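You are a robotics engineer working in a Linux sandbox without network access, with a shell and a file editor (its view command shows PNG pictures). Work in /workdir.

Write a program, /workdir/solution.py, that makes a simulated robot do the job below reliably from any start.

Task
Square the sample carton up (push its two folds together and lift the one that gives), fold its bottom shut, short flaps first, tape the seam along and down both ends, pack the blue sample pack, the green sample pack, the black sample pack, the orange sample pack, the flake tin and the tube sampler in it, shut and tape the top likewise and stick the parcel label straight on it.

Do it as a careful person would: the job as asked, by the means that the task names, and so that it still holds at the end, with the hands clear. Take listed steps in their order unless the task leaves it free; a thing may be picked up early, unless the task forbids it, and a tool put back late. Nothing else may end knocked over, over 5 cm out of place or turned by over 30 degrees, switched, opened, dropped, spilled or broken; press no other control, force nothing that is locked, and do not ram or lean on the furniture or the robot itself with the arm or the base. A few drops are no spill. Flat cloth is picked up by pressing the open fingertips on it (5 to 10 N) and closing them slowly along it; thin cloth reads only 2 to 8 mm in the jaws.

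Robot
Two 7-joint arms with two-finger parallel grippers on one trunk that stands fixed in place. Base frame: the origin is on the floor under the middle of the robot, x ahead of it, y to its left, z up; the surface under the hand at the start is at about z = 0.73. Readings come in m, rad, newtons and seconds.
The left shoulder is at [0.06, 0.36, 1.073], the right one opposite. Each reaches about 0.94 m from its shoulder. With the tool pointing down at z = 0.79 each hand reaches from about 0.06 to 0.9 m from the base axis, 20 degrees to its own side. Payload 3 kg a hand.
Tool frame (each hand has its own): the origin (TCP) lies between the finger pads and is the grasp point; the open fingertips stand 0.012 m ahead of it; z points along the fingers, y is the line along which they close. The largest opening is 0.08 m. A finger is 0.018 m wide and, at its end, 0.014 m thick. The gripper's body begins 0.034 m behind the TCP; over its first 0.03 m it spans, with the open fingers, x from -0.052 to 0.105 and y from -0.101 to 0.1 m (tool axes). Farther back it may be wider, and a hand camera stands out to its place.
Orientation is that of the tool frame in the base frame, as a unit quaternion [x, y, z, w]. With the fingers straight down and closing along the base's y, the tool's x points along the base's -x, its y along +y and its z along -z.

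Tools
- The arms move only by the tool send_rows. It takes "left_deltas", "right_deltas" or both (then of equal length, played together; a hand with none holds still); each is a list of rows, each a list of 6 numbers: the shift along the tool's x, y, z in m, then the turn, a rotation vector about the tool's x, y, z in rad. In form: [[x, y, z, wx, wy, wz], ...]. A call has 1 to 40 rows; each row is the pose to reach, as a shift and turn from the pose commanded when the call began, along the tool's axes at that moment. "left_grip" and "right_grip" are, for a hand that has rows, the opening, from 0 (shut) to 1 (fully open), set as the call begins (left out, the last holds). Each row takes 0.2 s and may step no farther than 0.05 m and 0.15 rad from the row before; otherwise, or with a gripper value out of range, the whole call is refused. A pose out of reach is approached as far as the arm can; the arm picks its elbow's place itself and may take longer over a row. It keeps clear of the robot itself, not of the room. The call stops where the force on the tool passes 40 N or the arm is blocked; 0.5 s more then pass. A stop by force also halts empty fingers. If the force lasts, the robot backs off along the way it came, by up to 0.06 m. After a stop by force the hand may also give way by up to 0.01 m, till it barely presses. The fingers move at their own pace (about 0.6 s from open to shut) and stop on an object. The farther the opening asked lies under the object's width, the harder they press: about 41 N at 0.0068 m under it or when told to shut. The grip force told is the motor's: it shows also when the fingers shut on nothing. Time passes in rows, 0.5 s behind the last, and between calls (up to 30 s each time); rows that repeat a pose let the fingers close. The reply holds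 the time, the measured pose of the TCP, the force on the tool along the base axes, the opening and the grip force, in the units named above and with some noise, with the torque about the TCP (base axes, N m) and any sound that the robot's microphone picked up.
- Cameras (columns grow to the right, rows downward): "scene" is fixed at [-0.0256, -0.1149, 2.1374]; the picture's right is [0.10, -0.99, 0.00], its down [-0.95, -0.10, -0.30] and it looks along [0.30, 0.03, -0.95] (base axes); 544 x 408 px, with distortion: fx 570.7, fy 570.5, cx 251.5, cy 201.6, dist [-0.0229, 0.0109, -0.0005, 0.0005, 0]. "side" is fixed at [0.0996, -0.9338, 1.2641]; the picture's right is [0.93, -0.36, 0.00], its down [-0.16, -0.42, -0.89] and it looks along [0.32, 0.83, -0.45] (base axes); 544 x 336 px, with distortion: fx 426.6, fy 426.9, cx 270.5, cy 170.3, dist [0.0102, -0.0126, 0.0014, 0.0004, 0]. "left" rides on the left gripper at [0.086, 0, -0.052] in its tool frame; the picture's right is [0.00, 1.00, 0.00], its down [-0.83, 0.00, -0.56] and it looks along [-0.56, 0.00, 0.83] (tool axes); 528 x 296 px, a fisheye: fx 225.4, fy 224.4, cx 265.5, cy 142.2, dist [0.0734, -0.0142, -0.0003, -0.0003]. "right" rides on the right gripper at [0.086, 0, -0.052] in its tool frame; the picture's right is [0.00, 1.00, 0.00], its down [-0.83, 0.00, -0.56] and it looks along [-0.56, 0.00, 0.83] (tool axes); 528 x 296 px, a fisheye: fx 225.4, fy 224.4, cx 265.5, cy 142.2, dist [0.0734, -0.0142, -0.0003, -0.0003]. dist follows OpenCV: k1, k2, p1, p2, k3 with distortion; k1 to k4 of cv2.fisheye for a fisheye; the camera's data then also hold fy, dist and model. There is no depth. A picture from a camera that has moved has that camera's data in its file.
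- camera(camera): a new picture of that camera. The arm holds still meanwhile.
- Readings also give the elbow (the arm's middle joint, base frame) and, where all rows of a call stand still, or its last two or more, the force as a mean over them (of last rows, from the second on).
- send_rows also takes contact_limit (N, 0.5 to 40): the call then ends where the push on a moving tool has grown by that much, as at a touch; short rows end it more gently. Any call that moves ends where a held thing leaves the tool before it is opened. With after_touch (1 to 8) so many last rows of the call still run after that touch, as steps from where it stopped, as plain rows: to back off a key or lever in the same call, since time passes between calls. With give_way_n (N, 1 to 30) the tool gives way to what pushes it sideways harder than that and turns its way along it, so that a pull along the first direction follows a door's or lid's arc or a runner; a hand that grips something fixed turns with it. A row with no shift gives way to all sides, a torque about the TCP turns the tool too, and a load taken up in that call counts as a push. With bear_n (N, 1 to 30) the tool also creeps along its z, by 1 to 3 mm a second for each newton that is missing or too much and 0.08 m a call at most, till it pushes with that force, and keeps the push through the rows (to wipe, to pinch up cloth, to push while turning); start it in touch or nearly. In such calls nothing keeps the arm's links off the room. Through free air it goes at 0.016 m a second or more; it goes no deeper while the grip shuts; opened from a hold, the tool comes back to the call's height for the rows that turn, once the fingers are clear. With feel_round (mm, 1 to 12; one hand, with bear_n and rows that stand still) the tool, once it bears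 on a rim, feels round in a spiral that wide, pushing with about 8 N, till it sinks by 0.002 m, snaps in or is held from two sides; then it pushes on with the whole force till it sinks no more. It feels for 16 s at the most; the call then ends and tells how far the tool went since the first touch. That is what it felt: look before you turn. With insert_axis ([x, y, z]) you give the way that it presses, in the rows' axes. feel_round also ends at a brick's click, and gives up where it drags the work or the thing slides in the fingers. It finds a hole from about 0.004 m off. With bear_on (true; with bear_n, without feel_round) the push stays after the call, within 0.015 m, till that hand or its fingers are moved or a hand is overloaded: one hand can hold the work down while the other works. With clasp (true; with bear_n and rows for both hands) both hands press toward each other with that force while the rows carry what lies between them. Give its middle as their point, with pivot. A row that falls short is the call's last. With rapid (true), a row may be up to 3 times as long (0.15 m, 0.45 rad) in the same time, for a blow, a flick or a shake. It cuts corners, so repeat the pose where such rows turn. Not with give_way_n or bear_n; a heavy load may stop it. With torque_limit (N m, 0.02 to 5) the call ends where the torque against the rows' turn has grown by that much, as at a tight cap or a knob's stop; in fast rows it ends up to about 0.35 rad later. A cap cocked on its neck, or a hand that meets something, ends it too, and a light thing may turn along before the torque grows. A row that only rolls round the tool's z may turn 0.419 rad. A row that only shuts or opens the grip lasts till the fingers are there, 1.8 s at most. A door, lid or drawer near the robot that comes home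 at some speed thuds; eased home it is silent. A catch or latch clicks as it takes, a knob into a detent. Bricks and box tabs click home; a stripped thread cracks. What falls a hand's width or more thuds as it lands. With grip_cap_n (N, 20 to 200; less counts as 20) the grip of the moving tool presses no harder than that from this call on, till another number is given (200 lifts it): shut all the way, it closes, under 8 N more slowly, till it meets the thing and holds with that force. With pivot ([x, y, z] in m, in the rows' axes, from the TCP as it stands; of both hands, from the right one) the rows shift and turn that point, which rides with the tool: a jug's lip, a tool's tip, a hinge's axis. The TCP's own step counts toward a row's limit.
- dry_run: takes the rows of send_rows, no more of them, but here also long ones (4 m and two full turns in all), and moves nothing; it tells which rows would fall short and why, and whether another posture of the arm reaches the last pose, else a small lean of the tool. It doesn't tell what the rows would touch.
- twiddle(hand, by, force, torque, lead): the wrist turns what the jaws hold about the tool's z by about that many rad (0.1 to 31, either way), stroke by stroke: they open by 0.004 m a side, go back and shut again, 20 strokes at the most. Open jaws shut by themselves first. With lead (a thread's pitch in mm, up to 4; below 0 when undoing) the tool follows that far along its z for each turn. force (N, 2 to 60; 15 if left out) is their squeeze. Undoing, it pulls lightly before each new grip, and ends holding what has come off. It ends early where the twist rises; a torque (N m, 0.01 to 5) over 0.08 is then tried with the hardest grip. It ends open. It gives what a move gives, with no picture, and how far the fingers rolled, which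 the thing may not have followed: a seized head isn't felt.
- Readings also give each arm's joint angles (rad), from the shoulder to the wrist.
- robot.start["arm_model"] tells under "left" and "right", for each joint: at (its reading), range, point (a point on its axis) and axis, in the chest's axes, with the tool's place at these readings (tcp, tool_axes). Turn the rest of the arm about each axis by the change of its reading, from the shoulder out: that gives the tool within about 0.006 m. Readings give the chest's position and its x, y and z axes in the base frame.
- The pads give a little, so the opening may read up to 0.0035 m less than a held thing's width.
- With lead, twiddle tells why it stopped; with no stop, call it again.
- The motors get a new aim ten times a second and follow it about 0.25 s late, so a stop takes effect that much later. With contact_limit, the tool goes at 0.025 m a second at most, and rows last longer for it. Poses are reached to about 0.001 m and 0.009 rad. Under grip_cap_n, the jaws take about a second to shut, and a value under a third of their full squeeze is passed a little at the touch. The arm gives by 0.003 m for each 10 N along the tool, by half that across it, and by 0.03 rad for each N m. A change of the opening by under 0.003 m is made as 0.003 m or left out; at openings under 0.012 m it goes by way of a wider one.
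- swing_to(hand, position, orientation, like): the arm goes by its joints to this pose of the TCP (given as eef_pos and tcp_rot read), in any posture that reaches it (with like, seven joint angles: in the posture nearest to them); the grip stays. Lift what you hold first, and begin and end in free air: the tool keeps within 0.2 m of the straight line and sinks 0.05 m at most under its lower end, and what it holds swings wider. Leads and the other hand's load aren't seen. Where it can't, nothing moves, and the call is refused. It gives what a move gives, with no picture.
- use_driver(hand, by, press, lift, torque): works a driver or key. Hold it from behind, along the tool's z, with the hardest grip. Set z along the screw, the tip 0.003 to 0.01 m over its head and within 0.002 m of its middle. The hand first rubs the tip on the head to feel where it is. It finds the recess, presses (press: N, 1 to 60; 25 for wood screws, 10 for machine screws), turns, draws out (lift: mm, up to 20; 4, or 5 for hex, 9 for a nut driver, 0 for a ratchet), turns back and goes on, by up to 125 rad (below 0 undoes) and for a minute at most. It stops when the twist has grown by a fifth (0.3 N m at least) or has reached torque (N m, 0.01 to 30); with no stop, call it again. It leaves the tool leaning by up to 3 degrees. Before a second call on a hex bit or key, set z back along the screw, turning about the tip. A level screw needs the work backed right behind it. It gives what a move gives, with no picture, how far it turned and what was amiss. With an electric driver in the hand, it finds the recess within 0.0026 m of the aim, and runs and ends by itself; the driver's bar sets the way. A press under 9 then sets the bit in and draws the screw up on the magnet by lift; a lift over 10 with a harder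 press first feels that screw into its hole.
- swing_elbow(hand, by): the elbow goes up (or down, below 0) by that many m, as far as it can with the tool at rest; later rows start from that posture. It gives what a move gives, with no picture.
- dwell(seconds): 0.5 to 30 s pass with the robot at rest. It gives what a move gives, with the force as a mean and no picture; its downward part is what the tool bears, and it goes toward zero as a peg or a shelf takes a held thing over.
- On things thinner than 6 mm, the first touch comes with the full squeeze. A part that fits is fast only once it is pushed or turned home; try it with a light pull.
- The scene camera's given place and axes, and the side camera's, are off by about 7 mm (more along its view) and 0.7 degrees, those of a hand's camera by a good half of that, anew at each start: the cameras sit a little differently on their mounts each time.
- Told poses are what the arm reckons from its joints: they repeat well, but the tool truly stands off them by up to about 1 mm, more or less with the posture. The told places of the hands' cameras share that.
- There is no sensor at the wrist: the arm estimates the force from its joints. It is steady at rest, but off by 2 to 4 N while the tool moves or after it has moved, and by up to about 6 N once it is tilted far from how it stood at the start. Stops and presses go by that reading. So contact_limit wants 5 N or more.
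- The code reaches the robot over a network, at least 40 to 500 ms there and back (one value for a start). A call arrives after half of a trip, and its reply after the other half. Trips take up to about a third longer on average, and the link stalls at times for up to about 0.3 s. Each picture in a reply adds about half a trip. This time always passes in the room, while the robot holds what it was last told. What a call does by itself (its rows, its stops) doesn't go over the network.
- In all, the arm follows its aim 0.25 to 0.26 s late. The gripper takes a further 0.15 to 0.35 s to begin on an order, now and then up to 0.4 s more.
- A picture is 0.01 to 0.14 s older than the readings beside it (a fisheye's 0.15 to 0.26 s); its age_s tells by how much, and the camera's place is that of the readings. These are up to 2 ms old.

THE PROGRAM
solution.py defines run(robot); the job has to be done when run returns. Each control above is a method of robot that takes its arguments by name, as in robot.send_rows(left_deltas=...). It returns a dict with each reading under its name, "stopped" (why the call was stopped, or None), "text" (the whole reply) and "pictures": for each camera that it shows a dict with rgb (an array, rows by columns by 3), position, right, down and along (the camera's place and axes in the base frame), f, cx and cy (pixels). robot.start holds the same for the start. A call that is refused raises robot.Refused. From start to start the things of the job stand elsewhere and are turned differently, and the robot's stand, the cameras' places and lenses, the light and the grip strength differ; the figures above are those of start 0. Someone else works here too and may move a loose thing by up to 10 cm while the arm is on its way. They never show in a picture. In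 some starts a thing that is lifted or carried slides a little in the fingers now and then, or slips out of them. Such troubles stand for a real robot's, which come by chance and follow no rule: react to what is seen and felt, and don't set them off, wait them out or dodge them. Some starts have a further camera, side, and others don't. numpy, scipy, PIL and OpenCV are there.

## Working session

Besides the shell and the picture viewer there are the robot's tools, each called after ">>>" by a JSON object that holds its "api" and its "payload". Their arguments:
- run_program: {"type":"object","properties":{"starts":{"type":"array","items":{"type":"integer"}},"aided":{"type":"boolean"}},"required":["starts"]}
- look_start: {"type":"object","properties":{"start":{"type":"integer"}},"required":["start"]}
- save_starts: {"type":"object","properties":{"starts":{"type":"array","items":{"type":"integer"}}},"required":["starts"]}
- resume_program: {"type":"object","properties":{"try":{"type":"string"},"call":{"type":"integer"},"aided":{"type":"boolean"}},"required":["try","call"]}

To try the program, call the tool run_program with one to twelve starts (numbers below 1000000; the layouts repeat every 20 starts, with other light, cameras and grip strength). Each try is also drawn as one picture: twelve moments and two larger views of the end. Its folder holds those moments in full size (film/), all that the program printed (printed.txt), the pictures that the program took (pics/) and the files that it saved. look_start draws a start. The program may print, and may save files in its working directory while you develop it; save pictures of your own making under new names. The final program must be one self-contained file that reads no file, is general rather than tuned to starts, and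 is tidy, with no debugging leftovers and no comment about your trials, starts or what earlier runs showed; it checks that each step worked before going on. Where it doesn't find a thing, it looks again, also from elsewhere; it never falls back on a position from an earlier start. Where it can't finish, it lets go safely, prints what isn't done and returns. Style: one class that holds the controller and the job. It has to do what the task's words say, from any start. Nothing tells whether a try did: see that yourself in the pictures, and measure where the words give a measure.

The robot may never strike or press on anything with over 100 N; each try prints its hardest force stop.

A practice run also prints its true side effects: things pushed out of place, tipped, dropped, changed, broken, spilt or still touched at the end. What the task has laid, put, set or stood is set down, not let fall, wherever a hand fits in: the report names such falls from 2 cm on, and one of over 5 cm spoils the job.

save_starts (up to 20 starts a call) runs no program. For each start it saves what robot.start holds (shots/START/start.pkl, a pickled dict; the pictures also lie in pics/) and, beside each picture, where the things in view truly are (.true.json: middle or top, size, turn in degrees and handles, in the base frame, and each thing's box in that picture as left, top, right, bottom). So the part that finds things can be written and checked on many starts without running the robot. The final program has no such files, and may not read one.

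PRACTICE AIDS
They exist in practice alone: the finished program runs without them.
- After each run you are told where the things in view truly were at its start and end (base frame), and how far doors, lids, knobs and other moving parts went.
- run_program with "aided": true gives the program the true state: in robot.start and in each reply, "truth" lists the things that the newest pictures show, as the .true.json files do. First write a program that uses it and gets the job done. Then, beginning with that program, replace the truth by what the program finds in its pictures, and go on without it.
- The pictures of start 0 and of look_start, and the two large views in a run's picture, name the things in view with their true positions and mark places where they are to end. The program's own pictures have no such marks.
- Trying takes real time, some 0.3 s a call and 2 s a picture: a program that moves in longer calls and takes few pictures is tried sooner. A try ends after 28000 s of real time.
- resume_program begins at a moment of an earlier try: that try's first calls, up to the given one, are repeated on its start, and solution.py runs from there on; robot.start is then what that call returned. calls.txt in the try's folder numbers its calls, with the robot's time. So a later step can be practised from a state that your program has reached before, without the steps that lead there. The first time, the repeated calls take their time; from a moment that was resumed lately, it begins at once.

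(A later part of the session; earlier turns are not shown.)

```bash
cd /workdir; sed -n 245,310p src/p0b_ways.py; sed -n 1,45p src/p1_move.py
```

```text
    """
    (_, width, height), second, (foot, along, across) = GOODS[index][1], index % 2, axes_at(place, 0)
    out, camera, level = along * (1 - 2 * second), across * side, 2 * CARD + PACK[2] * (index // 2)
    tilt = spin(np.cross(out, Z), 20 if second else 24)
    edge = foot + camera * 0.004 + out * ((0.039 if second else 0.045) - width / 2) + Z * (level + 0.002)
    pose = carried(gripping(edge + out * width / 2 + Z * (height - BITE), camera), edge, tilt, 0)
    return [shifted(pose, -out * aside + Z * lift) for aside, lift in ((0.018, 0.22 - level), (0.012, 0.06), (0.005, 0.02), (0, 0))]


def label_pinch(place, roll):
    """The right hand slips a finger under the label's free end and lifts that end; shut, it then peels the label off."""
    forward = heading(place[2])
    end = vec(*place[:2], TABLE + FEEDER) - forward * LABEL[0] / 2
    axes = lean(-forward, 35, np.cross(Z, forward)) @ spin(Y, roll)
    steps = ((0, -0.05, 0.08), (0.002, 0, 0.0265), (0.0224, 0, -0.0025), (0.027, 0, 0.018), (0.028, 0, 0.04), (0.03, 0, 0.07), (0.06, 0, 0.17))
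    return {'right': [at_tips(end + spin(Z, place[2]) @ step, axes) for step in steps]}


def label_arc(place, roll, end, side):
    """The right hand sets the hanging label's far end down on the carton, beside the seam, and swings the rest about it."""
    top, along, across = axes_at(place, LOW_RIM + CARD)
    spot, along = top + across * side * LABEL_ASIDE, along * end
    axes = lean(-along, 20, np.cross(Z, along)) @ spin(Y, roll)
    end = spot + along * LABEL[0] / 2 + (Z * 0.94 - along * 0.34) * 0.02
    steps = ((76, 0.1), (76, 0.02), (76, -0.002), (62, -0.001), (48, -0.001), (34, -0.001), (20, -0.001), (8, -0.001), (0, -0.002))
    return {'right': [at_tips(end + spin(np.cross(Z, along), angle) @ along * -0.076 + Z * lift, axes) for angle, lift in steps]}


# Stages of the job at a place of the carton: each is a list of plans, of which one has to be within reach.

def work_stages(rim, works, place):
    for work in works:
        yield work_plans(rim, [place], work)


def bottom_stages(lying, pinches, place):
    yield from work_stages(HIGH_RIM, (FOLD_SHORT, SPREAD_LONG, FOLD_LONG), place)
    yield [stand_up_plan(lying, place, *pinch) for pinch in pinches]


def taping_stages(height, place):
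    rim, along, _ = axes_at(place, height)
    yield [{'right': stroke(rim, along, WHOLE_STROKE)}]
    yield [far_end_plan(rim, along, *hold) for hold in FAR_END_HOLDS]
    yield [near_end_plan(rim, along, *hold) for hold in NEAR_END_HOLDS]


def turning_stages(place):
    foot, _, across = axes_at(place, 0)
    yield [{hand: way[:2] + way[4:-3:2] + way[-3:] for hand, way in turn_over_plan(foot, across * np.sign(across[1])).items()}]
    yield work_plans(LOW_RIM, [place], SPREAD_LONG)


def packing_stages(place):
    for index in (0, 1):
        yield [{'left': packing_way(place, index, side)} for side in (1, -1)]


def top_stages(place):
    yield [folding_plan(*axes_at(place, LOW_RIM), *fold) for fold in FOLDS]


def label_stages(roll, place):
    yield [label_arc(place, roll, *lay) for lay in LAYS]


class Packer:
    """The controller of the two arms, and the job that they do."""

    def __init__(self, robot):
        self.robot = robot
        self.troubles = (RuntimeError, robot.Refused)
        self.reading = dict(robot.start)
        self.aim = {hand: self.pose(hand) for hand in HANDS}
        chest, axes = np.array(robot.start['chest position']), np.array(robot.start['chest axes'])
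        self.arms = {hand: dict(at=np.array(model['at']), range=np.array(model['range']),
                                point=chest + model['point'] @ axes, axis=unit(model['axis'] @ axes),
                                tcp=chest + model['tcp'] @ axes, tool=(model['tool_axes'] @ axes).T)
                     for hand, model in robot.start['arm_model'].items() if hand in HANDS}
        self.mount = {hand: np.zeros(6) for hand in HANDS}
        self.table_hue = {}
        self.things = {'table': level_block(0.6, 0, 0, TABLE - 0.1, (2, 3, 0.1))[None],
                       'stand': level_block(0, 0, 0, TABLE, (0.35, 1, 0.025))[None]}
        self.places, self.goods, self.held = {}, {}, {}
        self.carton = self.former = self.views = self.wrist_roll = None
        self.seat, self.untaped, self.sounds, self.alarmed = SEAT, set(LEGS), '', False

    # ------------------------------------------------------------------ readings

    def pose(self, hand):
        return vec(*self.reading[hand + '_eef_pos']), Rotation.from_quat(self.reading[hand + '_tcp_rot']).as_matrix()

    def force(self, hand):
        return vec(*self.reading[hand + '_ft_force'])

    def opening(self, hand):
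        return self.reading[hand + '_opening']

    def joints(self, hand):
        return vec(*self.reading[hand + '_joint angles'])

    def call(self, control, **arguments):
        reply = getattr(self.robot, control)(**arguments)
        self.reading.update(reply)
        self.sounds += reply.get('text', '').partition('heard:')[2].partition('\n')[0]
        return reply

    # ------------------------------------------------------------------ planning

    def forward(self, hand, postures):
        """For each posture: the tool's place and axes, and a point on each joint's axis with that axis."""
```

```bash
cd /workdir; cat src/p2_see.py src/p3_find.py
```

```text
    # ------------------------------------------------------------------ seeing

    def read_picture(self, name, picture):
        """A picture with its colours told from the table top's, and a mask of what is free to see."""
        rgb = cv2.GaussianBlur(picture['rgb'].astype(np.float32), (0, 0), 0.6)
        log = np.log(rgb + 8)
        hue = np.dstack([log[..., 0] - log[..., 1], log[..., 2] - log[..., 1]])
        rows, columns = np.indices(hue.shape[:2])
        free = np.ones(hue.shape[:2], bool)
        if name in HANDS:
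            aside, below = np.abs(columns - picture['cx']), rows - picture['cy']
            fingers = (below > 0.26 * picture['f']) & (aside > (self.opening(name) - 0.01) * 4.8 * picture['f'])
            if self.reading[name + '_grip_force'] > 1.5 and self.opening(name) > 0.04:
                fingers |= (below > -0.2 * picture['f']) & (aside < 0.42 * picture['f'])
            free = ~fingers & (np.hypot(aside, below) < 1.12 * picture['f'])
        green = free & (np.abs(hue - (-0.16, -0.11)) < (0.11, 0.13)).all(2) & (rgb[..., 1] > 45)
        if green.mean() > 0.06 or name not in self.table_hue:
            self.table_hue[name] = np.median(hue[green], 0) if green.any() else vec(-0.16, -0.11)
        level = np.median(rgb[..., 1][green]) if green.any() else 110
        return dict(picture, name=name, free=free, hue=(hue - self.table_hue[name]).astype(np.float32),
                    light=log[..., 1] - np.float32(np.log(level + 8)))

    def camera_pose(self, view, mount=None):
        """A camera's place and axes, put right by what is known of how it sits on its mount."""
        mount = self.mount.get(view['name'], np.zeros(6)) if mount is None else mount
        axes = np.column_stack([view['right'], view['down'], view['along']])
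        return view['position'] + axes @ mount[:3], axes @ Rotation.from_rotvec(mount[3:]).as_matrix()

    def project(self, view, points, mount=None):
        eye, axes = self.camera_pose(view, mount)
        x, y, z = np.moveaxis((points - eye) @ axes, -1, 0)
        k = view['dist']
        if view.get('model') == 'fisheye':
            radius = np.hypot(x, y) + 1e-12
            angle = np.minimum(np.arctan2(radius, z), 1.5)
            scale = angle * np.polyval([*k[3::-1], 1], angle ** 2) / radius
        else:
            z = np.maximum(z, 0.01)
            scale = np.polyval([k[1], k[0], 1], (x * x + y * y) / z ** 2) / z
        return np.stack([view['cx'] + view['f'] * x * scale, view['cy'] + view['fy'] * y * scale], -1)

    @staticmethod
    def sample(image, pixels):
        flat = pixels.reshape(-1, pixels.shape[-2], 2).astype(np.float32)
        values = cv2.remap(image.astype(np.float32), flat, None, cv2.INTER_LINEAR)
        return values.reshape(pixels.shape[:-1] + image.shape[2:])

    def values_at(self, views, measure, points):
        """A measure of the pictures at points in the room, and whether any picture shows them."""
        total = seen = 0
        for view in views:
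            pixels = self.project(view, points)
            free = self.sample(view['free'], pixels) > 0.99
            total, seen = total + free * self.sample(measure(view), pixels), seen + free
        return total / np.maximum(seen, 1), seen > 0

    @staticmethod
    def hued(view, hue, spread):
        return np.exp(-((view['hue'] - np.float32(hue)) ** 2).sum(2) / (2 * spread ** 2))

    def brown(self, view):
        """1 on card, wood and all that is redder, 0 on the table top."""
        return np.clip(view['hue'] @ vec(*CARD_HUE) / (vec(*CARD_HUE) ** 2).sum(), 0, 1.2)

    def search(self, views, measure, height, size, around, reach, yaws, step=0.003, rim=0.012, taken=()):
        """The place and turn at which a level rectangle holds most of a measure, and its rim least, away from places taken."""
        span = np.arange(0, reach + np.hypot(*size[:2]) / 2 + rim, step)
        span = np.r_[-span[:0:-1], span]
        grid = np.stack(np.broadcast_arrays(around[0] + span, around[1] + span[:, None], height), -1)
        values, seen = self.values_at(views, measure, grid)
        layers = np.dstack([values * seen, seen]).astype(np.float32)
        inner = tuple(2 * int(s / step / 2) + 1 for s in size[:2])
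        outer = tuple(n + 2 * int(round(rim / step)) for n in inner)
        middle, best = len(span) // 2, (-np.inf, None)
        for yaw in yaws:
            turned = cv2.warpAffine(layers, cv2.getRotationMatrix2D((middle, middle), yaw, 1), layers.shape[:2])
            inside = cv2.boxFilter(turned, -1, inner, normalize=False)
            border = cv2.boxFilter(turned, -1, outer, normalize=False) - inside
            score = inside[..., 0] / np.prod(inner) - border[..., 0] / np.maximum(border[..., 1], 1)
            score[np.hypot(span, span[:, None]) > reach] = -np.inf
            places = around[:2] + heading(yaw)[:2] * span[:, None] + heading(yaw + 90)[:2] * span[:, None, None]
            for place in taken:
                score[np.linalg.norm(places - place[:2], axis=2) < 0.04] = -np.inf
            if score.max() > best[0]:
                best = (score.max(), vec(*places.reshape(-1, 2)[score.argmax()], yaw))
        return best

    def outline_points(self, view, blocks, mount, spacing):
        """Points on the blocks' outline in a view: block, place in it, pixel, and the way out there."""
        owners, places, runs = [], [], []
        for owner, halves in enumerate(blocks[:, 4]):
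            for axis in np.flatnonzero(halves > spacing / 2):
                count = int(2 * halves[axis] / spacing)
                edge = [(t, a, b) for t in (2 * np.arange(count) + 1) / count - 1 for a in (-1, 1) for b in (-1, 1)]
                places.append(np.roll(edge, axis, 1))
                owners += [owner] * len(edge)
                runs += [blocks[owner, 1 + axis]] * len(edge)
        owners, places, runs = np.array(owners), np.vstack(places), np.array(runs)
        points = self.block_points(blocks, owners, places)
        eye = self.camera_pose(view, mount)[0]
        aside = np.cross(unit(points - eye), runs)
        slanted = np.linalg.norm(aside, axis=1) > 0.3
        aside = unit(aside + 1e-9)
        one, other = (meets(eye, points + aside * gap - eye, blocks) for gap in (0.0002, -0.0002))
        aside *= np.where(one, -1, 1)[:, None]
        keep = slanted & (one != other) & ~meets(eye, points + aside * 0.007 - eye, blocks)
        pixels, ahead, beside = (self.project(view, (points + shift)[keep], mount)
                                 for shift in (0, runs * 0.001, aside * 0.001))
        out = unit(ahead - pixels + 1e-12) @ [[0, 1], [-1, 0]]
        out *= np.sign(((beside - pixels) * out).sum(1, keepdims=True))
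        return owners[keep], places[keep], pixels, out

    @staticmethod
    def block_points(blocks, owners, places):
        return blocks[owners, 0] + np.einsum('ni,nij->nj', places * blocks[owners, 4], blocks[owners, 1:4])

    def edge_offsets(self, view, image, pixels, out, reach):
        """How far out from each pixel the image steps down, how high the step is, and if it can be seen."""
        offsets = np.arange(-reach - 2, reach + 2.01, 0.5)
        lines = pixels[:, None] + offsets[:, None] * out[:, None]
        sideways = (out @ [[0, 1], [-1, 0]])[:, None]
        profile, bright = (np.mean([self.sample(layer, lines + sideways * s) for s in (-1.2, 0, 1.2)], 0)
                           for layer in (image, np.exp(view['light'])))
        free = self.sample(view['free'], lines).min(1) > 0.99
        steps, sharp = (sum(line[:, 4 - k:-4 - k] - line[:, 4 + k:len(offsets) - 4 + k] for k in (1, 2, 3, 4)) / 4
                        for line in (profile, profile * bright))
        offsets = offsets[4:-4]
        peak = (steps * np.exp(-(offsets / reach) ** 2 / 2)).argmax(1)
        near = np.abs(offsets - offsets[peak, None]) < 1.6
        # Hue alone puts an edge too far toward its darker side; weighted by brightness it does not.
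        weights = near * (np.maximum(sharp - 0.6 * (sharp * near).max(1, keepdims=True), 0) + 1e-6)
        return weights @ offsets / weights.sum(1), (steps * near).max(1), free

    def fit(self, views, measure, shape, start, spread, reaches=(8, 5, 3, 2), spacing=0.008, calibrate=False):
        """Fit the outline of shape(*values) to the edges of a measure of the pictures.

        Gives the values, and the share of the outline in view that lies on such an edge.
        With calibrate, the cameras' seats on their mounts are fitted too.
        """
        names = sorted({view['name'] for view in views})
        count = len(start)
        prior = np.concatenate([start] + [np.zeros(6) if calibrate else self.mount[name] for name in names])
        spread = np.r_[spread, [0.003, 0.003, 0.007, 0.006, 0.006, 0.006] * len(names) * calibrate]
        values, images, share = prior.copy(), [measure(view) for view in views], 0

        def mount(view, trial):
            return trial[count:].reshape(-1, 6)[names.index(view['name'])]

        for reach in reaches:
            blocks, found, shown = shape(*values[:count]), [], 0
            for view, image in zip(views, images):
                owners, places, pixels, out = self.outline_points(view, blocks, mount(view, values), spacing)
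                if len(owners):
                    offsets, heights, free = self.edge_offsets(view, image, pixels, out, reach)
                    good = free & (heights > 0.2)
                    shown += free.sum()
                    found.append((view, owners[good], places[good], (pixels + offsets[:, None] * out)[good], out[good]))
            if sum(len(entry[1]) for entry in found) < 6:
                return values[:count], 0

            def misses(trial):
                blocks = shape(*trial[:count])
                return np.concatenate([((self.project(view, self.block_points(blocks, owners, places), mount(view, trial))
                                         - edge) * out).sum(1) for view, owners, places, edge, out in found])

            miss = misses(values)
            nudges = np.eye(len(spread), len(values)) * spread[:, None] * 0.01
            slopes = np.column_stack([misses(values + nudge) - miss for nudge in nudges]) * 100
            away, change = (values - prior)[:len(spread)] / spread, np.zeros(len(spread))
            for width in np.geomspace(reach, max(reach / 5, 0.5), 6):
                weighted = slopes.T / (1 + ((miss + slopes @ change) / width) ** 2) ** 2
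                change = -np.linalg.solve(weighted @ slopes + np.eye(len(spread)), weighted @ miss + away)
            values[:len(spread)] += change * spread
            share = (np.abs(miss + slopes @ change) < 1.2).sum() / max(shown, 1)
        if calibrate:
            self.mount.update(zip(names, values[count:].reshape(-1, 6)))
        return values[:count], share


    def seek(self, views, measure, shape, start, reach, turns, step=0.01):
        """Shift and turn shape(x, y, yaw, ...) to where a measure is highest within its outline and lowest without."""
        span = np.arange(-reach, reach + 1e-6, step)
        shifts = np.array([(x, y, 0) for x in span for y in span if np.hypot(x, y) <= reach + 1e-6])
        scores = np.zeros((len(turns), len(shifts)))
        for view, (row, turn) in product(views, enumerate(turns)):
            blocks = shape(*start[:2], start[2] + turn, *start[3:])
            owners, places, _, out = self.outline_points(view, blocks, None, 0.025)
            if len(owners):
                pixels = self.project(view, self.block_points(blocks, owners, places) + shifts[:, None])
                for gap in (-6, -2.5, 2.5, 6):
                    free = self.sample(view['free'], pixels + out * gap) * self.sample(view['free'], pixels - out * gap)
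                    scores[row] -= np.sign(gap) * (free * self.sample(measure(view), pixels + out * gap)).mean(1)
        row, column = np.unravel_index(scores.argmax(), scores.shape)
        return start + np.r_[shifts[column, :2], turns[row], np.zeros(len(start) - 3)]

    # ------------------------------------------------------------------ finding things

    @staticmethod
    def painted(view, *paints):
        """1 where the nearest of the known colours is one of these."""
        if 'paints' not in view:
            apart = (np.dstack([view['hue'], view['light']])[:, :, None] - np.float32([*PAINTS.values()])) * (1, 1, 0.25)
            nearness = np.exp(-(apart ** 2).sum(3) / 0.03) + 1e-30
            view['paints'] = dict(zip(PAINTS, np.moveaxis(nearness / nearness.sum(2, keepdims=True), 2, 0)))
        return sum(view['paints'][paint] for paint in set(paints))

    def foreign(self, view):
        """1 on whatever has neither the table top's colour nor that of wood and card."""
        return 1 - np.maximum(self.hued(view, CARD_HUE, 0.13), self.hued(view, (0, 0), 0.07))

    def red(self, view):
        return np.clip((view['hue'][..., 0] - 0.45) / 0.3, 0, 1) * np.clip((view['hue'][..., 1] + 0.35) / 0.2, 0, 1)

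    def white(self, view):
        return np.clip(view['light'] / 0.4, 0, 1.2) * self.hued(view, WHITE_HUE, 0.2)

    def picture(self, hand):
        return self.read_picture(hand, self.call('camera', camera=hand)['pictures'][hand])

    def look(self, targets, azimuths, tilt, distance):
        """Views of a target for each hand that has one, from the first side that is well within reach (mirrored for the right hand)."""
        def build(azimuth):
            return {hand: [viewpoint(target, azimuth * OUTWARD[hand][1], tilt, distance)] for hand, target in targets.items()}

        self.begin(build, zip(azimuths), 0.08)
        return [self.picture(hand) for hand in targets]

    def find_flat_carton(self, views, around, reach):
        """Middle of the lower long wall and the turn toward the fold that gives, or None."""
        size = (LENGTH + WIDTH + CARD, WALL + 2 * FLAP)
        score, (x, y, yaw) = self.search(views, self.brown, TABLE + 0.008, size, around, reach, range(0, 180, 3), 0.005, 0.015)
        if score < 0.45:
            return None
        # The slit between the upper flaps lies nearer to the fold that stays.
        slits = np.array([[[vec(x, y, TABLE + 0.008) + spin(Z, yaw + turn) @ (along, across, 0)
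                            for across in np.r_[-0.12:-0.06:0.005, 0.06:0.12:0.005]]
                           for along in np.arange(-0.05, -0.02, 0.001)] for turn in (0, 180)])
        light = self.values_at(views, lambda view: view['light'], slits)[0].mean(2)
        yaw += 180 * (light.min(1) - np.median(light, 1)).argmin()
        return vec(*(vec(x, y, 0) - heading(yaw) * WIDTH / 2)[:2], wrap(yaw), 2)

    def find_board(self, views, around):
        def covered(view):
            return 1 - self.hued(view, (0, 0), 0.1)

        guess = self.search(views, covered, TABLE + BOARD[2], BOARD, around, 0.15, range(0, 180, 3), 0.005, 0.015)[1]
        return self.fit(views, covered, flat_blocks(TABLE, BOARD), guess, (0.005, 0.005, 3), (5, 3, 2))[0]

    def find_goods(self, views, item, around, reach, foot=None):
        """Place and turn of one of the goods and the height that it lies at, or None. Down in the carton, it is harder to make out."""
        name, size, paint, least, _ = item
        sure = 0.7 if foot else 1

        def looks(view):
            return self.painted(view, paint, 'white') + self.painted(view, paint) * 0.15 / least * (paint != 'white')

        taken = [place for other, place in self.goods.items() if other != name and place is not None]
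        score, guess = self.search(views, looks, (foot or TABLE + BOARD[2]) + size[2], size, around, reach, range(0, 180, 5),
                                   rim=0.009, taken=taken)
        on_board = meets(vec(*guess[:2], 1), -Z[None], flat_blocks(TABLE, BOARD)(*self.places['board']))[0]
        foot = foot or TABLE + BOARD[2] * on_board
        place, share = self.fit(views, self.foreign, flat_blocks(foot, size), guess, (0.005, 0.005, 4), (4, 3, 2), 0.005)
        top = vec(*place[:2], foot + size[2]) + np.array(list(product(*np.outer(size[:2], np.linspace(-0.45, 0.45, 12)), [0]))) @ spin(Z, -place[2])
        marked = self.values_at(views, lambda view: self.painted(view, paint), top)[0].mean()
        self.note(name, place, score, share, marked)
        return np.r_[place, foot] if score > 0.58 * sure and share > 0.45 * sure and marked > least * sure else None

    def find_gun(self, views, around, reach):
        """Place of the red disc on the tape gun's roll and the gun's turn, or None."""
        score, guess = self.search(views, self.red, GUN_LEVEL + 0.023, (0.055, 0.055), around, reach, (0,), rim=0.02)
        guess = self.seek(views, self.red, gun_blocks, guess, 0.005, range(-180, 180, 6), 0.005)
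        place, share = self.fit(views, self.red, gun_blocks, guess, (0.01, 0.01, 5), (6, 4, 3, 2), 0.006)
        self.note('gun', place, score, share)
        return place if score > 0.4 and share > 0.4 else None

    def find_label(self, views, around, reach, height=FEEDER, yaw=0):
        """Place of the label's middle and its turn, or None."""
        score, guess = self.search(views, self.white, TABLE + height, LABEL, around, reach, yaw + np.arange(-45, 46, 3))
        place, share = self.fit(views, self.white, flat_blocks(TABLE + height, (*LABEL, 0.0004)), guess,
                                (0.005, 0.005, 4), (4, 3, 2), 0.005)
        self.note('label', place, score, share)
        return place if score > 0.4 and share > 0.4 else None

    def find_leaflet(self, views, around):
        guess = self.seek(views, self.white, leaflet_blocks, vec(*around[:2], 0), 0.15, range(-20, 21, 4), 0.0125)
        return self.fit(views, self.white, leaflet_blocks, guess, (0.02, 0.02, 5), (6, 4, 3), 0.015)[0]

    def note(self, *items):
        pass
```

```bash
cd /workdir; cat src/p4_job.py
```

```text
    # ------------------------------------------------------------------ surveying

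    def survey(self):
        """Find the flat carton, fit the hand cameras' seats on its outline, and find what stands around it."""
        for ahead in (0.47, 0.38, 0.58):
            self.approach({hand: [(vec(ahead, 0, 1.23) + OUTWARD[hand] * 0.22, lean(X, 15, -X))] for hand in HANDS}, 0.08)
            above = [self.picture(hand) for hand in HANDS]
            guess = self.find_flat_carton(above, vec(ahead + 0.08, -0.05), 0.3)
            if guess is None:
                continue
            middle = vec(*guess[:2], TABLE) + heading(guess[2]) * WIDTH / 2
            views = self.look({hand: middle + OUTWARD[hand] * 0.27 for hand in HANDS}, (180, 150, 120, 90), 0, 0.3)
            views += self.look(dict.fromkeys(HANDS, middle), (98, 125), 0, 0.42)
            carton, share = self.fit(views, self.brown, carton_shape, guess, (0.02, 0.02, 5, 0.01), (9, 6, 4, 3, 2, 2), calibrate=True)
            self.note('flat', carton, share, self.mount)
            self.places = {'board': self.find_board(above[:1] + views[:1], middle + Y * 0.3),
                           'gun': self.find_gun(views[1::2], middle - Y * 0.25, 0.2),
                           'label': self.find_label(above[1:] + views[1:2], middle - Y * 0.42, 0.2)}
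            if share > 0.6 and all(place is not None for place in self.places.values()):
                self.places['leaflet'] = self.find_leaflet(above, vec(self.places['board'][0] + 0.225, middle[1] + 0.05))
                self.note(self.places)
                self.carton = self.former = carton
                return self.mark_things()

    def mark_things(self):
        """Put blocks round the things that the arms have to keep clear of."""
        gun, label = self.places['gun'], self.places['label']
        self.things.update(
            board=flat_blocks(TABLE, (*BOARD[:2], 0.04))(*self.places['board']),
            gun=np.array([level_block(*gun[:2], gun[2] + turn, TABLE, (0.102, 0.06, 0.055)) for turn in (0, 60, 120)]
                         + [level_block(*(gun - spin(Z, gun[2]) @ (0.04, 0.026, 0))[:2], gun[2], TABLE, (0.3, 0.04, 0.045))]),
            feeder=flat_blocks(TABLE, (0.14, 0.12, FEEDER))(*(label + heading(label[2]) * 0.02)),
            leaflet=leaflet_blocks(*self.places['leaflet'], 0.15))

    def rate_places(self, stages, places, bar=-3, laden=False):
        """The room that the stages leave at each place. Places that come under the bar are not followed up."""
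        plans, room, kept = [stages(place) for place in places], np.ones(len(places)), np.arange(len(places))
        while kept.size and (options := [next(plans[index], None) for index in kept])[0]:
            room[kept] = np.minimum(room[kept], self.least_rooms(sum(options, []), laden=laden).reshape(len(kept), -1).max(1))
            kept = kept[room[kept] > bar]
        return room

    def choose_place(self, rate, near, margin, best=None, most=-1):
        """The nearest place with a margin that is rated as having room enough, else the roomiest, if it beats the best so far."""
        board, gun = self.places['board'], self.places['gun']
        grid = np.array([*product(board[0] + np.arange(-0.075, 0.08, 0.025), np.arange(board[1] - 0.21, gun[1] + 0.14, -0.025), range(-20, 95, 10))])
        grid = grid[np.argsort(np.linalg.norm(wrap(grid - near, 180) * (1, 1, 0.002), axis=1))]
        places = grid[[margin(place) > 0 and self.clearance(placed(FOOTPRINT, place)).min() > 0.02 for place in grid]]
        for first in range(0, len(places), 24):
            if most < 0.6:
                room = np.minimum(rate(places[first:first + 24], most), 0.6)
                if room.max() > most:
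                    best, most = places[first + room.argmax()], room.max() + 0.02
        self.note('places', len(places), best, most)
        if best is None:
            raise RuntimeError('there is no room for the carton')
        return best

    def off_gun(self, place):
        """How far the carton at a place stays from where the hand comes down on the gun."""
        return placed(FOOTPRINT, place)[:, 1].min() - self.places['gun'][1] - (0.09 if 'gun left' in self.places else 0.115)

    def off_goods(self, place):
        """How far its spread flaps stay from where the hand comes down on the goods."""
        return self.places['board'][1] - 0.165 - placed(WINGS, place)[:, 1].max()

    # ------------------------------------------------------------------ watching the carton

    def carton_axes(self):
        """The middle of the standing carton's rim, and the directions along and across its seam."""
        return axes_at(self.carton, self.carton[RIM])

    def expect(self, part, value):
        """The next moves are to change the carton so; the next look tells whether they did."""
        self.former, self.carton = self.carton, self.carton.copy()
        self.carton[part] = value

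    def fit_carton(self, views, guess, turns=range(-24, 25, 6), loose=1):
        """Fit the carton where it is expected and, if it is loose and not there, wherever it may have been moved."""
        folds = (3, 10, 10, 10, 10, 1e-6) if len(guess) > RIM else (8 if guess[CORNER] > 5 else 0.01,)
        fit = partial(self.fit, views, self.brown, carton_shape, spread=np.r_[vec(0.01, 0.01, 4) * loose, folds], reaches=(10, 6, 4, 3, 2))
        fits = [fit(guess)]
        if fits[0][1] < 0.6 and loose == 1:
            fits.append(fit(self.seek(views, self.brown, carton_shape, guess, 0.13, turns)))
        self.note('carton', *[part for pair in fits for part in pair])
        return max(fits, key=itemgetter(1))

    def see_carton(self):
        """Look at the carton with the empty hands, and from other sides if it is not made out."""
        hands = [hand for hand in HANDS if hand not in self.held]
        for attempt in range(3):
            middle = carton_shape(*self.carton)[:, 0].mean(0)
            self.views = self.look(dict.fromkeys(hands, middle), (120, 90, 150, 60)[attempt:], 0, 0.38 + 0.03 * attempt)
            values, share = self.fit_carton(self.views, self.carton, range(-90, 90, 6))
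            rivals = [self.former] * (self.former is not self.carton)
            if share < 0.7 and len(self.carton) < RIM:
                rivals += [np.r_[self.carton[:3], corner] for corner in range(10, 100, 20)]
            for guess in rivals:
                other, rival = self.fit_carton(self.views, guess)
                values, share = (other, rival) if rival > share + 0.05 else (values, share)
            if share > 0.45:
                self.carton = self.former = values
                return
        raise RuntimeError('the carton was not found')

    def confirm_carton(self, hands):
        """Just before the hands come down: a look from where they are, in case the carton has been moved.

        From so near it is easily mistaken, so after an alarm the look from farther off has the last word.
        """
        self.views = [self.picture(hand) for hand in hands]
        values, share = self.fit_carton(self.views, self.carton, loose=0.03)
        if share < 0.7:
            other, rival = self.fit_carton(self.views, self.carton)
            if rival > max(0.5, share + 0.15):
                values, share = other, rival
        moved = np.linalg.norm(values[:2] - self.carton[:2]) > 0.012
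        self.alarmed = moved and not self.alarmed
        if self.alarmed:
            self.expect(slice(3), values[:3])
            raise RuntimeError('the carton has been moved')
        return values if share > 0.6 and not moved else self.carton

    # ------------------------------------------------------------------ setting the carton up

    def make_room(self):
        """Slide the lying carton, if need be, till the hands fit in at both folds. Tells which hand pushes, and its tilt."""
        def gap(lying, points):
            return self.clearance(placed(points, lying)).min()

        def best(places, enough, least):
            return self.rank(lambda *variant: {hand: way[:1] + way[2:-3:4] + way[-3:] for hand, way in squaring_plan(*variant).items()},
                             product(places, HANDS[::-1], (12, -12)), enough, least)[0]

        for least in (0.2, 0.2, 0, -0.3):
            if gap(self.carton, FINGER_ROOM[:9 if self.carton[CORNER] > 20 else None]) > 0.001:
                with suppress(RuntimeError):
                    return best([self.carton], 0.25, least)[1:]
            places = [slid(np.r_[self.carton[:3], 2], *slide) for slide in SLIDES]
            self.drag(best([place for place in places if gap(place, FLAT_ROOM) > 0.003], 0.5, -0.5)[0])
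        raise RuntimeError('there is no room at the folds')

    def drag(self, goal):
        """Press the carton flat with both hands and slide it to the goal."""
        plan = self.begin(partial(drag_plan, self.carton, goal), zip(range(0, 360, 90)), 0.048)
        self.confirm_carton(HANDS)
        self.expect(slice(3), goal[:3])
        self.move(portion(plan, 1, 2), step=0.02)
        for hand in HANDS:
            self.bear(hand, 8)
        self.move({hand: [shifted(pose, self.aim[hand][0] - way[1][0]) for pose in way[2:-1]] for hand, way in plan.items()},
                  step=0.006, turn=0.04, rest=1)
        self.move(portion(plan, -1), step=0.015)
        self.see_carton()

    def square_up(self):
        """Push the folds together, lift the one that gives, and bend the creases on till the carton stays square."""
        pusher, tilt = self.make_room()
        stop, along, plan = OTHER[pusher], heading(self.carton[2]), squaring_plan(self.carton, pusher, tilt)
        self.approach(plan, {pusher: 0, stop: 0.064})
        self.confirm_carton(HANDS)
        self.move(portion(plan, 1, 2), rest=1)
        if self.move(portion(plan, 2, 3), step=0.006, contact_limit=7):
            raise RuntimeError('something lies beside a fold')
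        self.expect(CORNER, 40)
        self.move(portion(plan, 3, 4), step=0.004, rest=1)
        self.move(portion(plan, 4, -2), step=0.008)
        self.move({pusher: plan[pusher][-2:-1]}, step=0.002, contact_limit=18)
        self.bear(pusher, 24)
        top = plan[stop][-2]
        self.move({stop: [shifted(self.aim[stop], Z * height - along * 0.011) for height in (0.004, 0.03)]}, step=0.01)
        self.move({stop: [shifted(top, Z * 0.03 - along * back) for back in (0.19, 0)]})
        self.move({stop: [shifted(top, Z * 0.003)]}, 0 if round(along[0]) else None, 0.006)
        self.bear(stop, 14)
        self.move({pusher: [shifted(self.aim[pusher], Z * 0.01 + along * 0.01), plan[pusher][-1]]})
        self.carton[:2] = (top[0] + along * 0.017)[:2]
        self.overbend(stop)

    def overbend(self, hand):
        """With the fingertips on the upper wall, bend the carton on as far as it goes, and let it spring back."""
        def way(angles, lifts):
            return {hand: [shifted(start, upright @ (heading(angle) - heading(99)) * WIDTH + Z * lift) for angle, lift in zip(angles, lifts)]}

        start, upright = self.aim[hand], np.column_stack([heading(self.carton[2]), Z, 0 * Z])
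        self.expect(CORNER, 90)
        self.move(way((106, 113, 121, 129, 138), (0.0015, 0.003, 0.003, 0.003, 0.003)), step=0.008)
        self.call('dwell', seconds=10)
        self.move(way((128, 120, 110, 100, 100), (0.004, 0.005, 0.007, 0.01, 0.06)), step=0.01)
        self.see_carton()

    def stand_up(self):
        """Stand the squared carton on its top flaps, where its bottom flaps are within reach."""
        best = self.rank(lambda *pinch: portion(stand_up_plan(self.carton, self.carton, *pinch), 0, 5), PINCHES, 0.6)
        pinches = [(*pinch, flip) for pinch in best for flip in (180, 0)]
        goal = self.choose_place(partial(self.rate_places, partial(bottom_stages, self.carton, pinches)), vec(*self.carton[:2], 20), self.off_gun)
        (hand, way), = self.begin(partial(stand_up_plan, self.carton, goal), pinches, 0.032).items()
        self.confirm_carton([hand])
        self.move({hand: way[1:2]})
        self.move({hand: way[2:3]}, step=0.015, rest=1)
        if self.squeeze(hand, 0) < 0.001:
            raise RuntimeError('the flap was not caught')
        self.carton = vec(*goal, 90, 0, 0, 0, 0, HIGH_RIM)
        self.carry({hand: way[2:-1]}, step=0.025, turn=0.1)
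        self.move({hand: way[-1:]}, step=0.008, rest=1)
        self.squeeze(hand, 0.032)
        self.shift(hand, -self.aim[hand][1][:, 2] * 0.05)
        self.see_carton()

    # ------------------------------------------------------------------ folding

    def work(self, works, seconds=0.5, angle=None, goal=None, slow=0.008):
        """Both hands do one of the works astride the carton and stay so long. The flaps should then rest at the angle.

        With a goal, the hands slide the carton there before they leave.
        """
        places = [self.carton[:3].copy()] if goal is None else slide_places(self.carton, goal)
        build = partial(work_plan, self.carton[RIM], places)
        flaps, opening, points, leave = work = self.rank(build, product(works, (0, 180)))[0][0] if works[1:] else works[0]
        plan = self.begin(partial(build, work), zip((0, 180)), opening)
        self.confirm_carton(HANDS)
        self.expect(flaps, angle or self.carton[flaps])
        for first, last, step in ((1, 2, 0.02), (2, 6, 0.008), (6, 8, slow), (8, None, 0.008)):
            self.move(portion(portion(plan, 0, len(points)), first, last), step=step)
        self.call('dwell', seconds=seconds)
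        self.carton[:3] = places[-1]
        self.move(portion(plan, len(points), -len(leave)), step=0.008, turn=0.05, rest=1)
        self.move(portion(plan, -len(leave)), step=0.025)
        self.see_carton()

    def slide_for(self, stages, holds, margin=lambda place: 1, laden=False):
        """Slide the standing carton by one of the holds to where the stages are within reach, unless it is about as well off here."""
        def slide(place):
            yield work_plans(self.carton[RIM], slide_places(here, place), *holds)

        def rate(places, bar):
            room = self.rate_places(stages, places, bar, laden)
            room[room > bar] = np.minimum(room[room > bar], self.rate_places(slide, places[room > bar]) + 0.2)
            return room

        for slides in range(4):
            here = vec(*self.carton[:2], wrap(self.carton[2] - 40, 180) + 40)
            room = self.rate_places(stages, [here], laden=laden)[0] + 0.15 * (1 + slides) if margin(here) > -0.015 else -1
            goal = self.choose_place(rate, here, margin, here, room)
            if goal is here and room > -0.5:
                return
            if goal is not here:
                self.work(holds, goal=goal)
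        raise RuntimeError('the carton did not come within reach')

    def bend_flaps(self, work, seconds, angle, slow=0.008):
        """Do a work on the flaps while the long ones are spread."""
        self.slide_for(partial(work_stages, self.carton[RIM], [work]), OPEN_HOLDS)
        self.work([work], seconds, angle, slow=slow)

    def spread_long_flaps(self):
        self.work([SPREAD_LONG], 1, -58)

    def spread_short_flaps(self):
        self.bend_flaps(SPREAD_SHORT, 1, -58)

    def fold_short_flaps(self):
        """Bend the short flaps of the empty carton in so far that they stay down."""
        self.bend_flaps(FOLD_SHORT, 10, 80)

    def fold_long_flaps(self):
        """Where the long flaps meet the edges of the short ones, these slip down only if they are given time."""
        self.bend_flaps(FOLD_LONG, 10, 45, 0.00035)

    def fold_top(self):
        """Fold the short flaps in, and hold them down on the goods while the long ones go over them."""
        if self.carton[SHORT].max() > 0:
            self.spread_long_flaps()
        self.slide_for(top_stages, OPEN_HOLDS)
        rim, along, across = self.carton_axes()
        end, side, holder = self.rank(partial(folding_plan, rim, along, across), FOLDS)[0]
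        self.approach(folding_plan(rim, along, across, end, side, holder), 0.048)
        self.confirm_carton(HANDS)
        plan = short_flap_plan(rim, along, end, holder)
        self.move(portion(plan, 1, 2), step=0.02)
        self.move(portion(plan, 2), step=0.008)
        self.carton[SHORT] = 55
        self.call('dwell', seconds=8)
        self.expect(LONG, 45)
        for hand, way, grip, step, force in long_flap_stages(rim, along, across, end, side, holder):
            self.move({hand: way}, grip, step)
            if force:
                self.bear(hand, force)
        self.call('dwell', seconds=10)
        self.move(astride(rim, across * side * OUTWARD[holder][1], FOLD_LONG[3]), step=0.02)
        self.see_carton()
```

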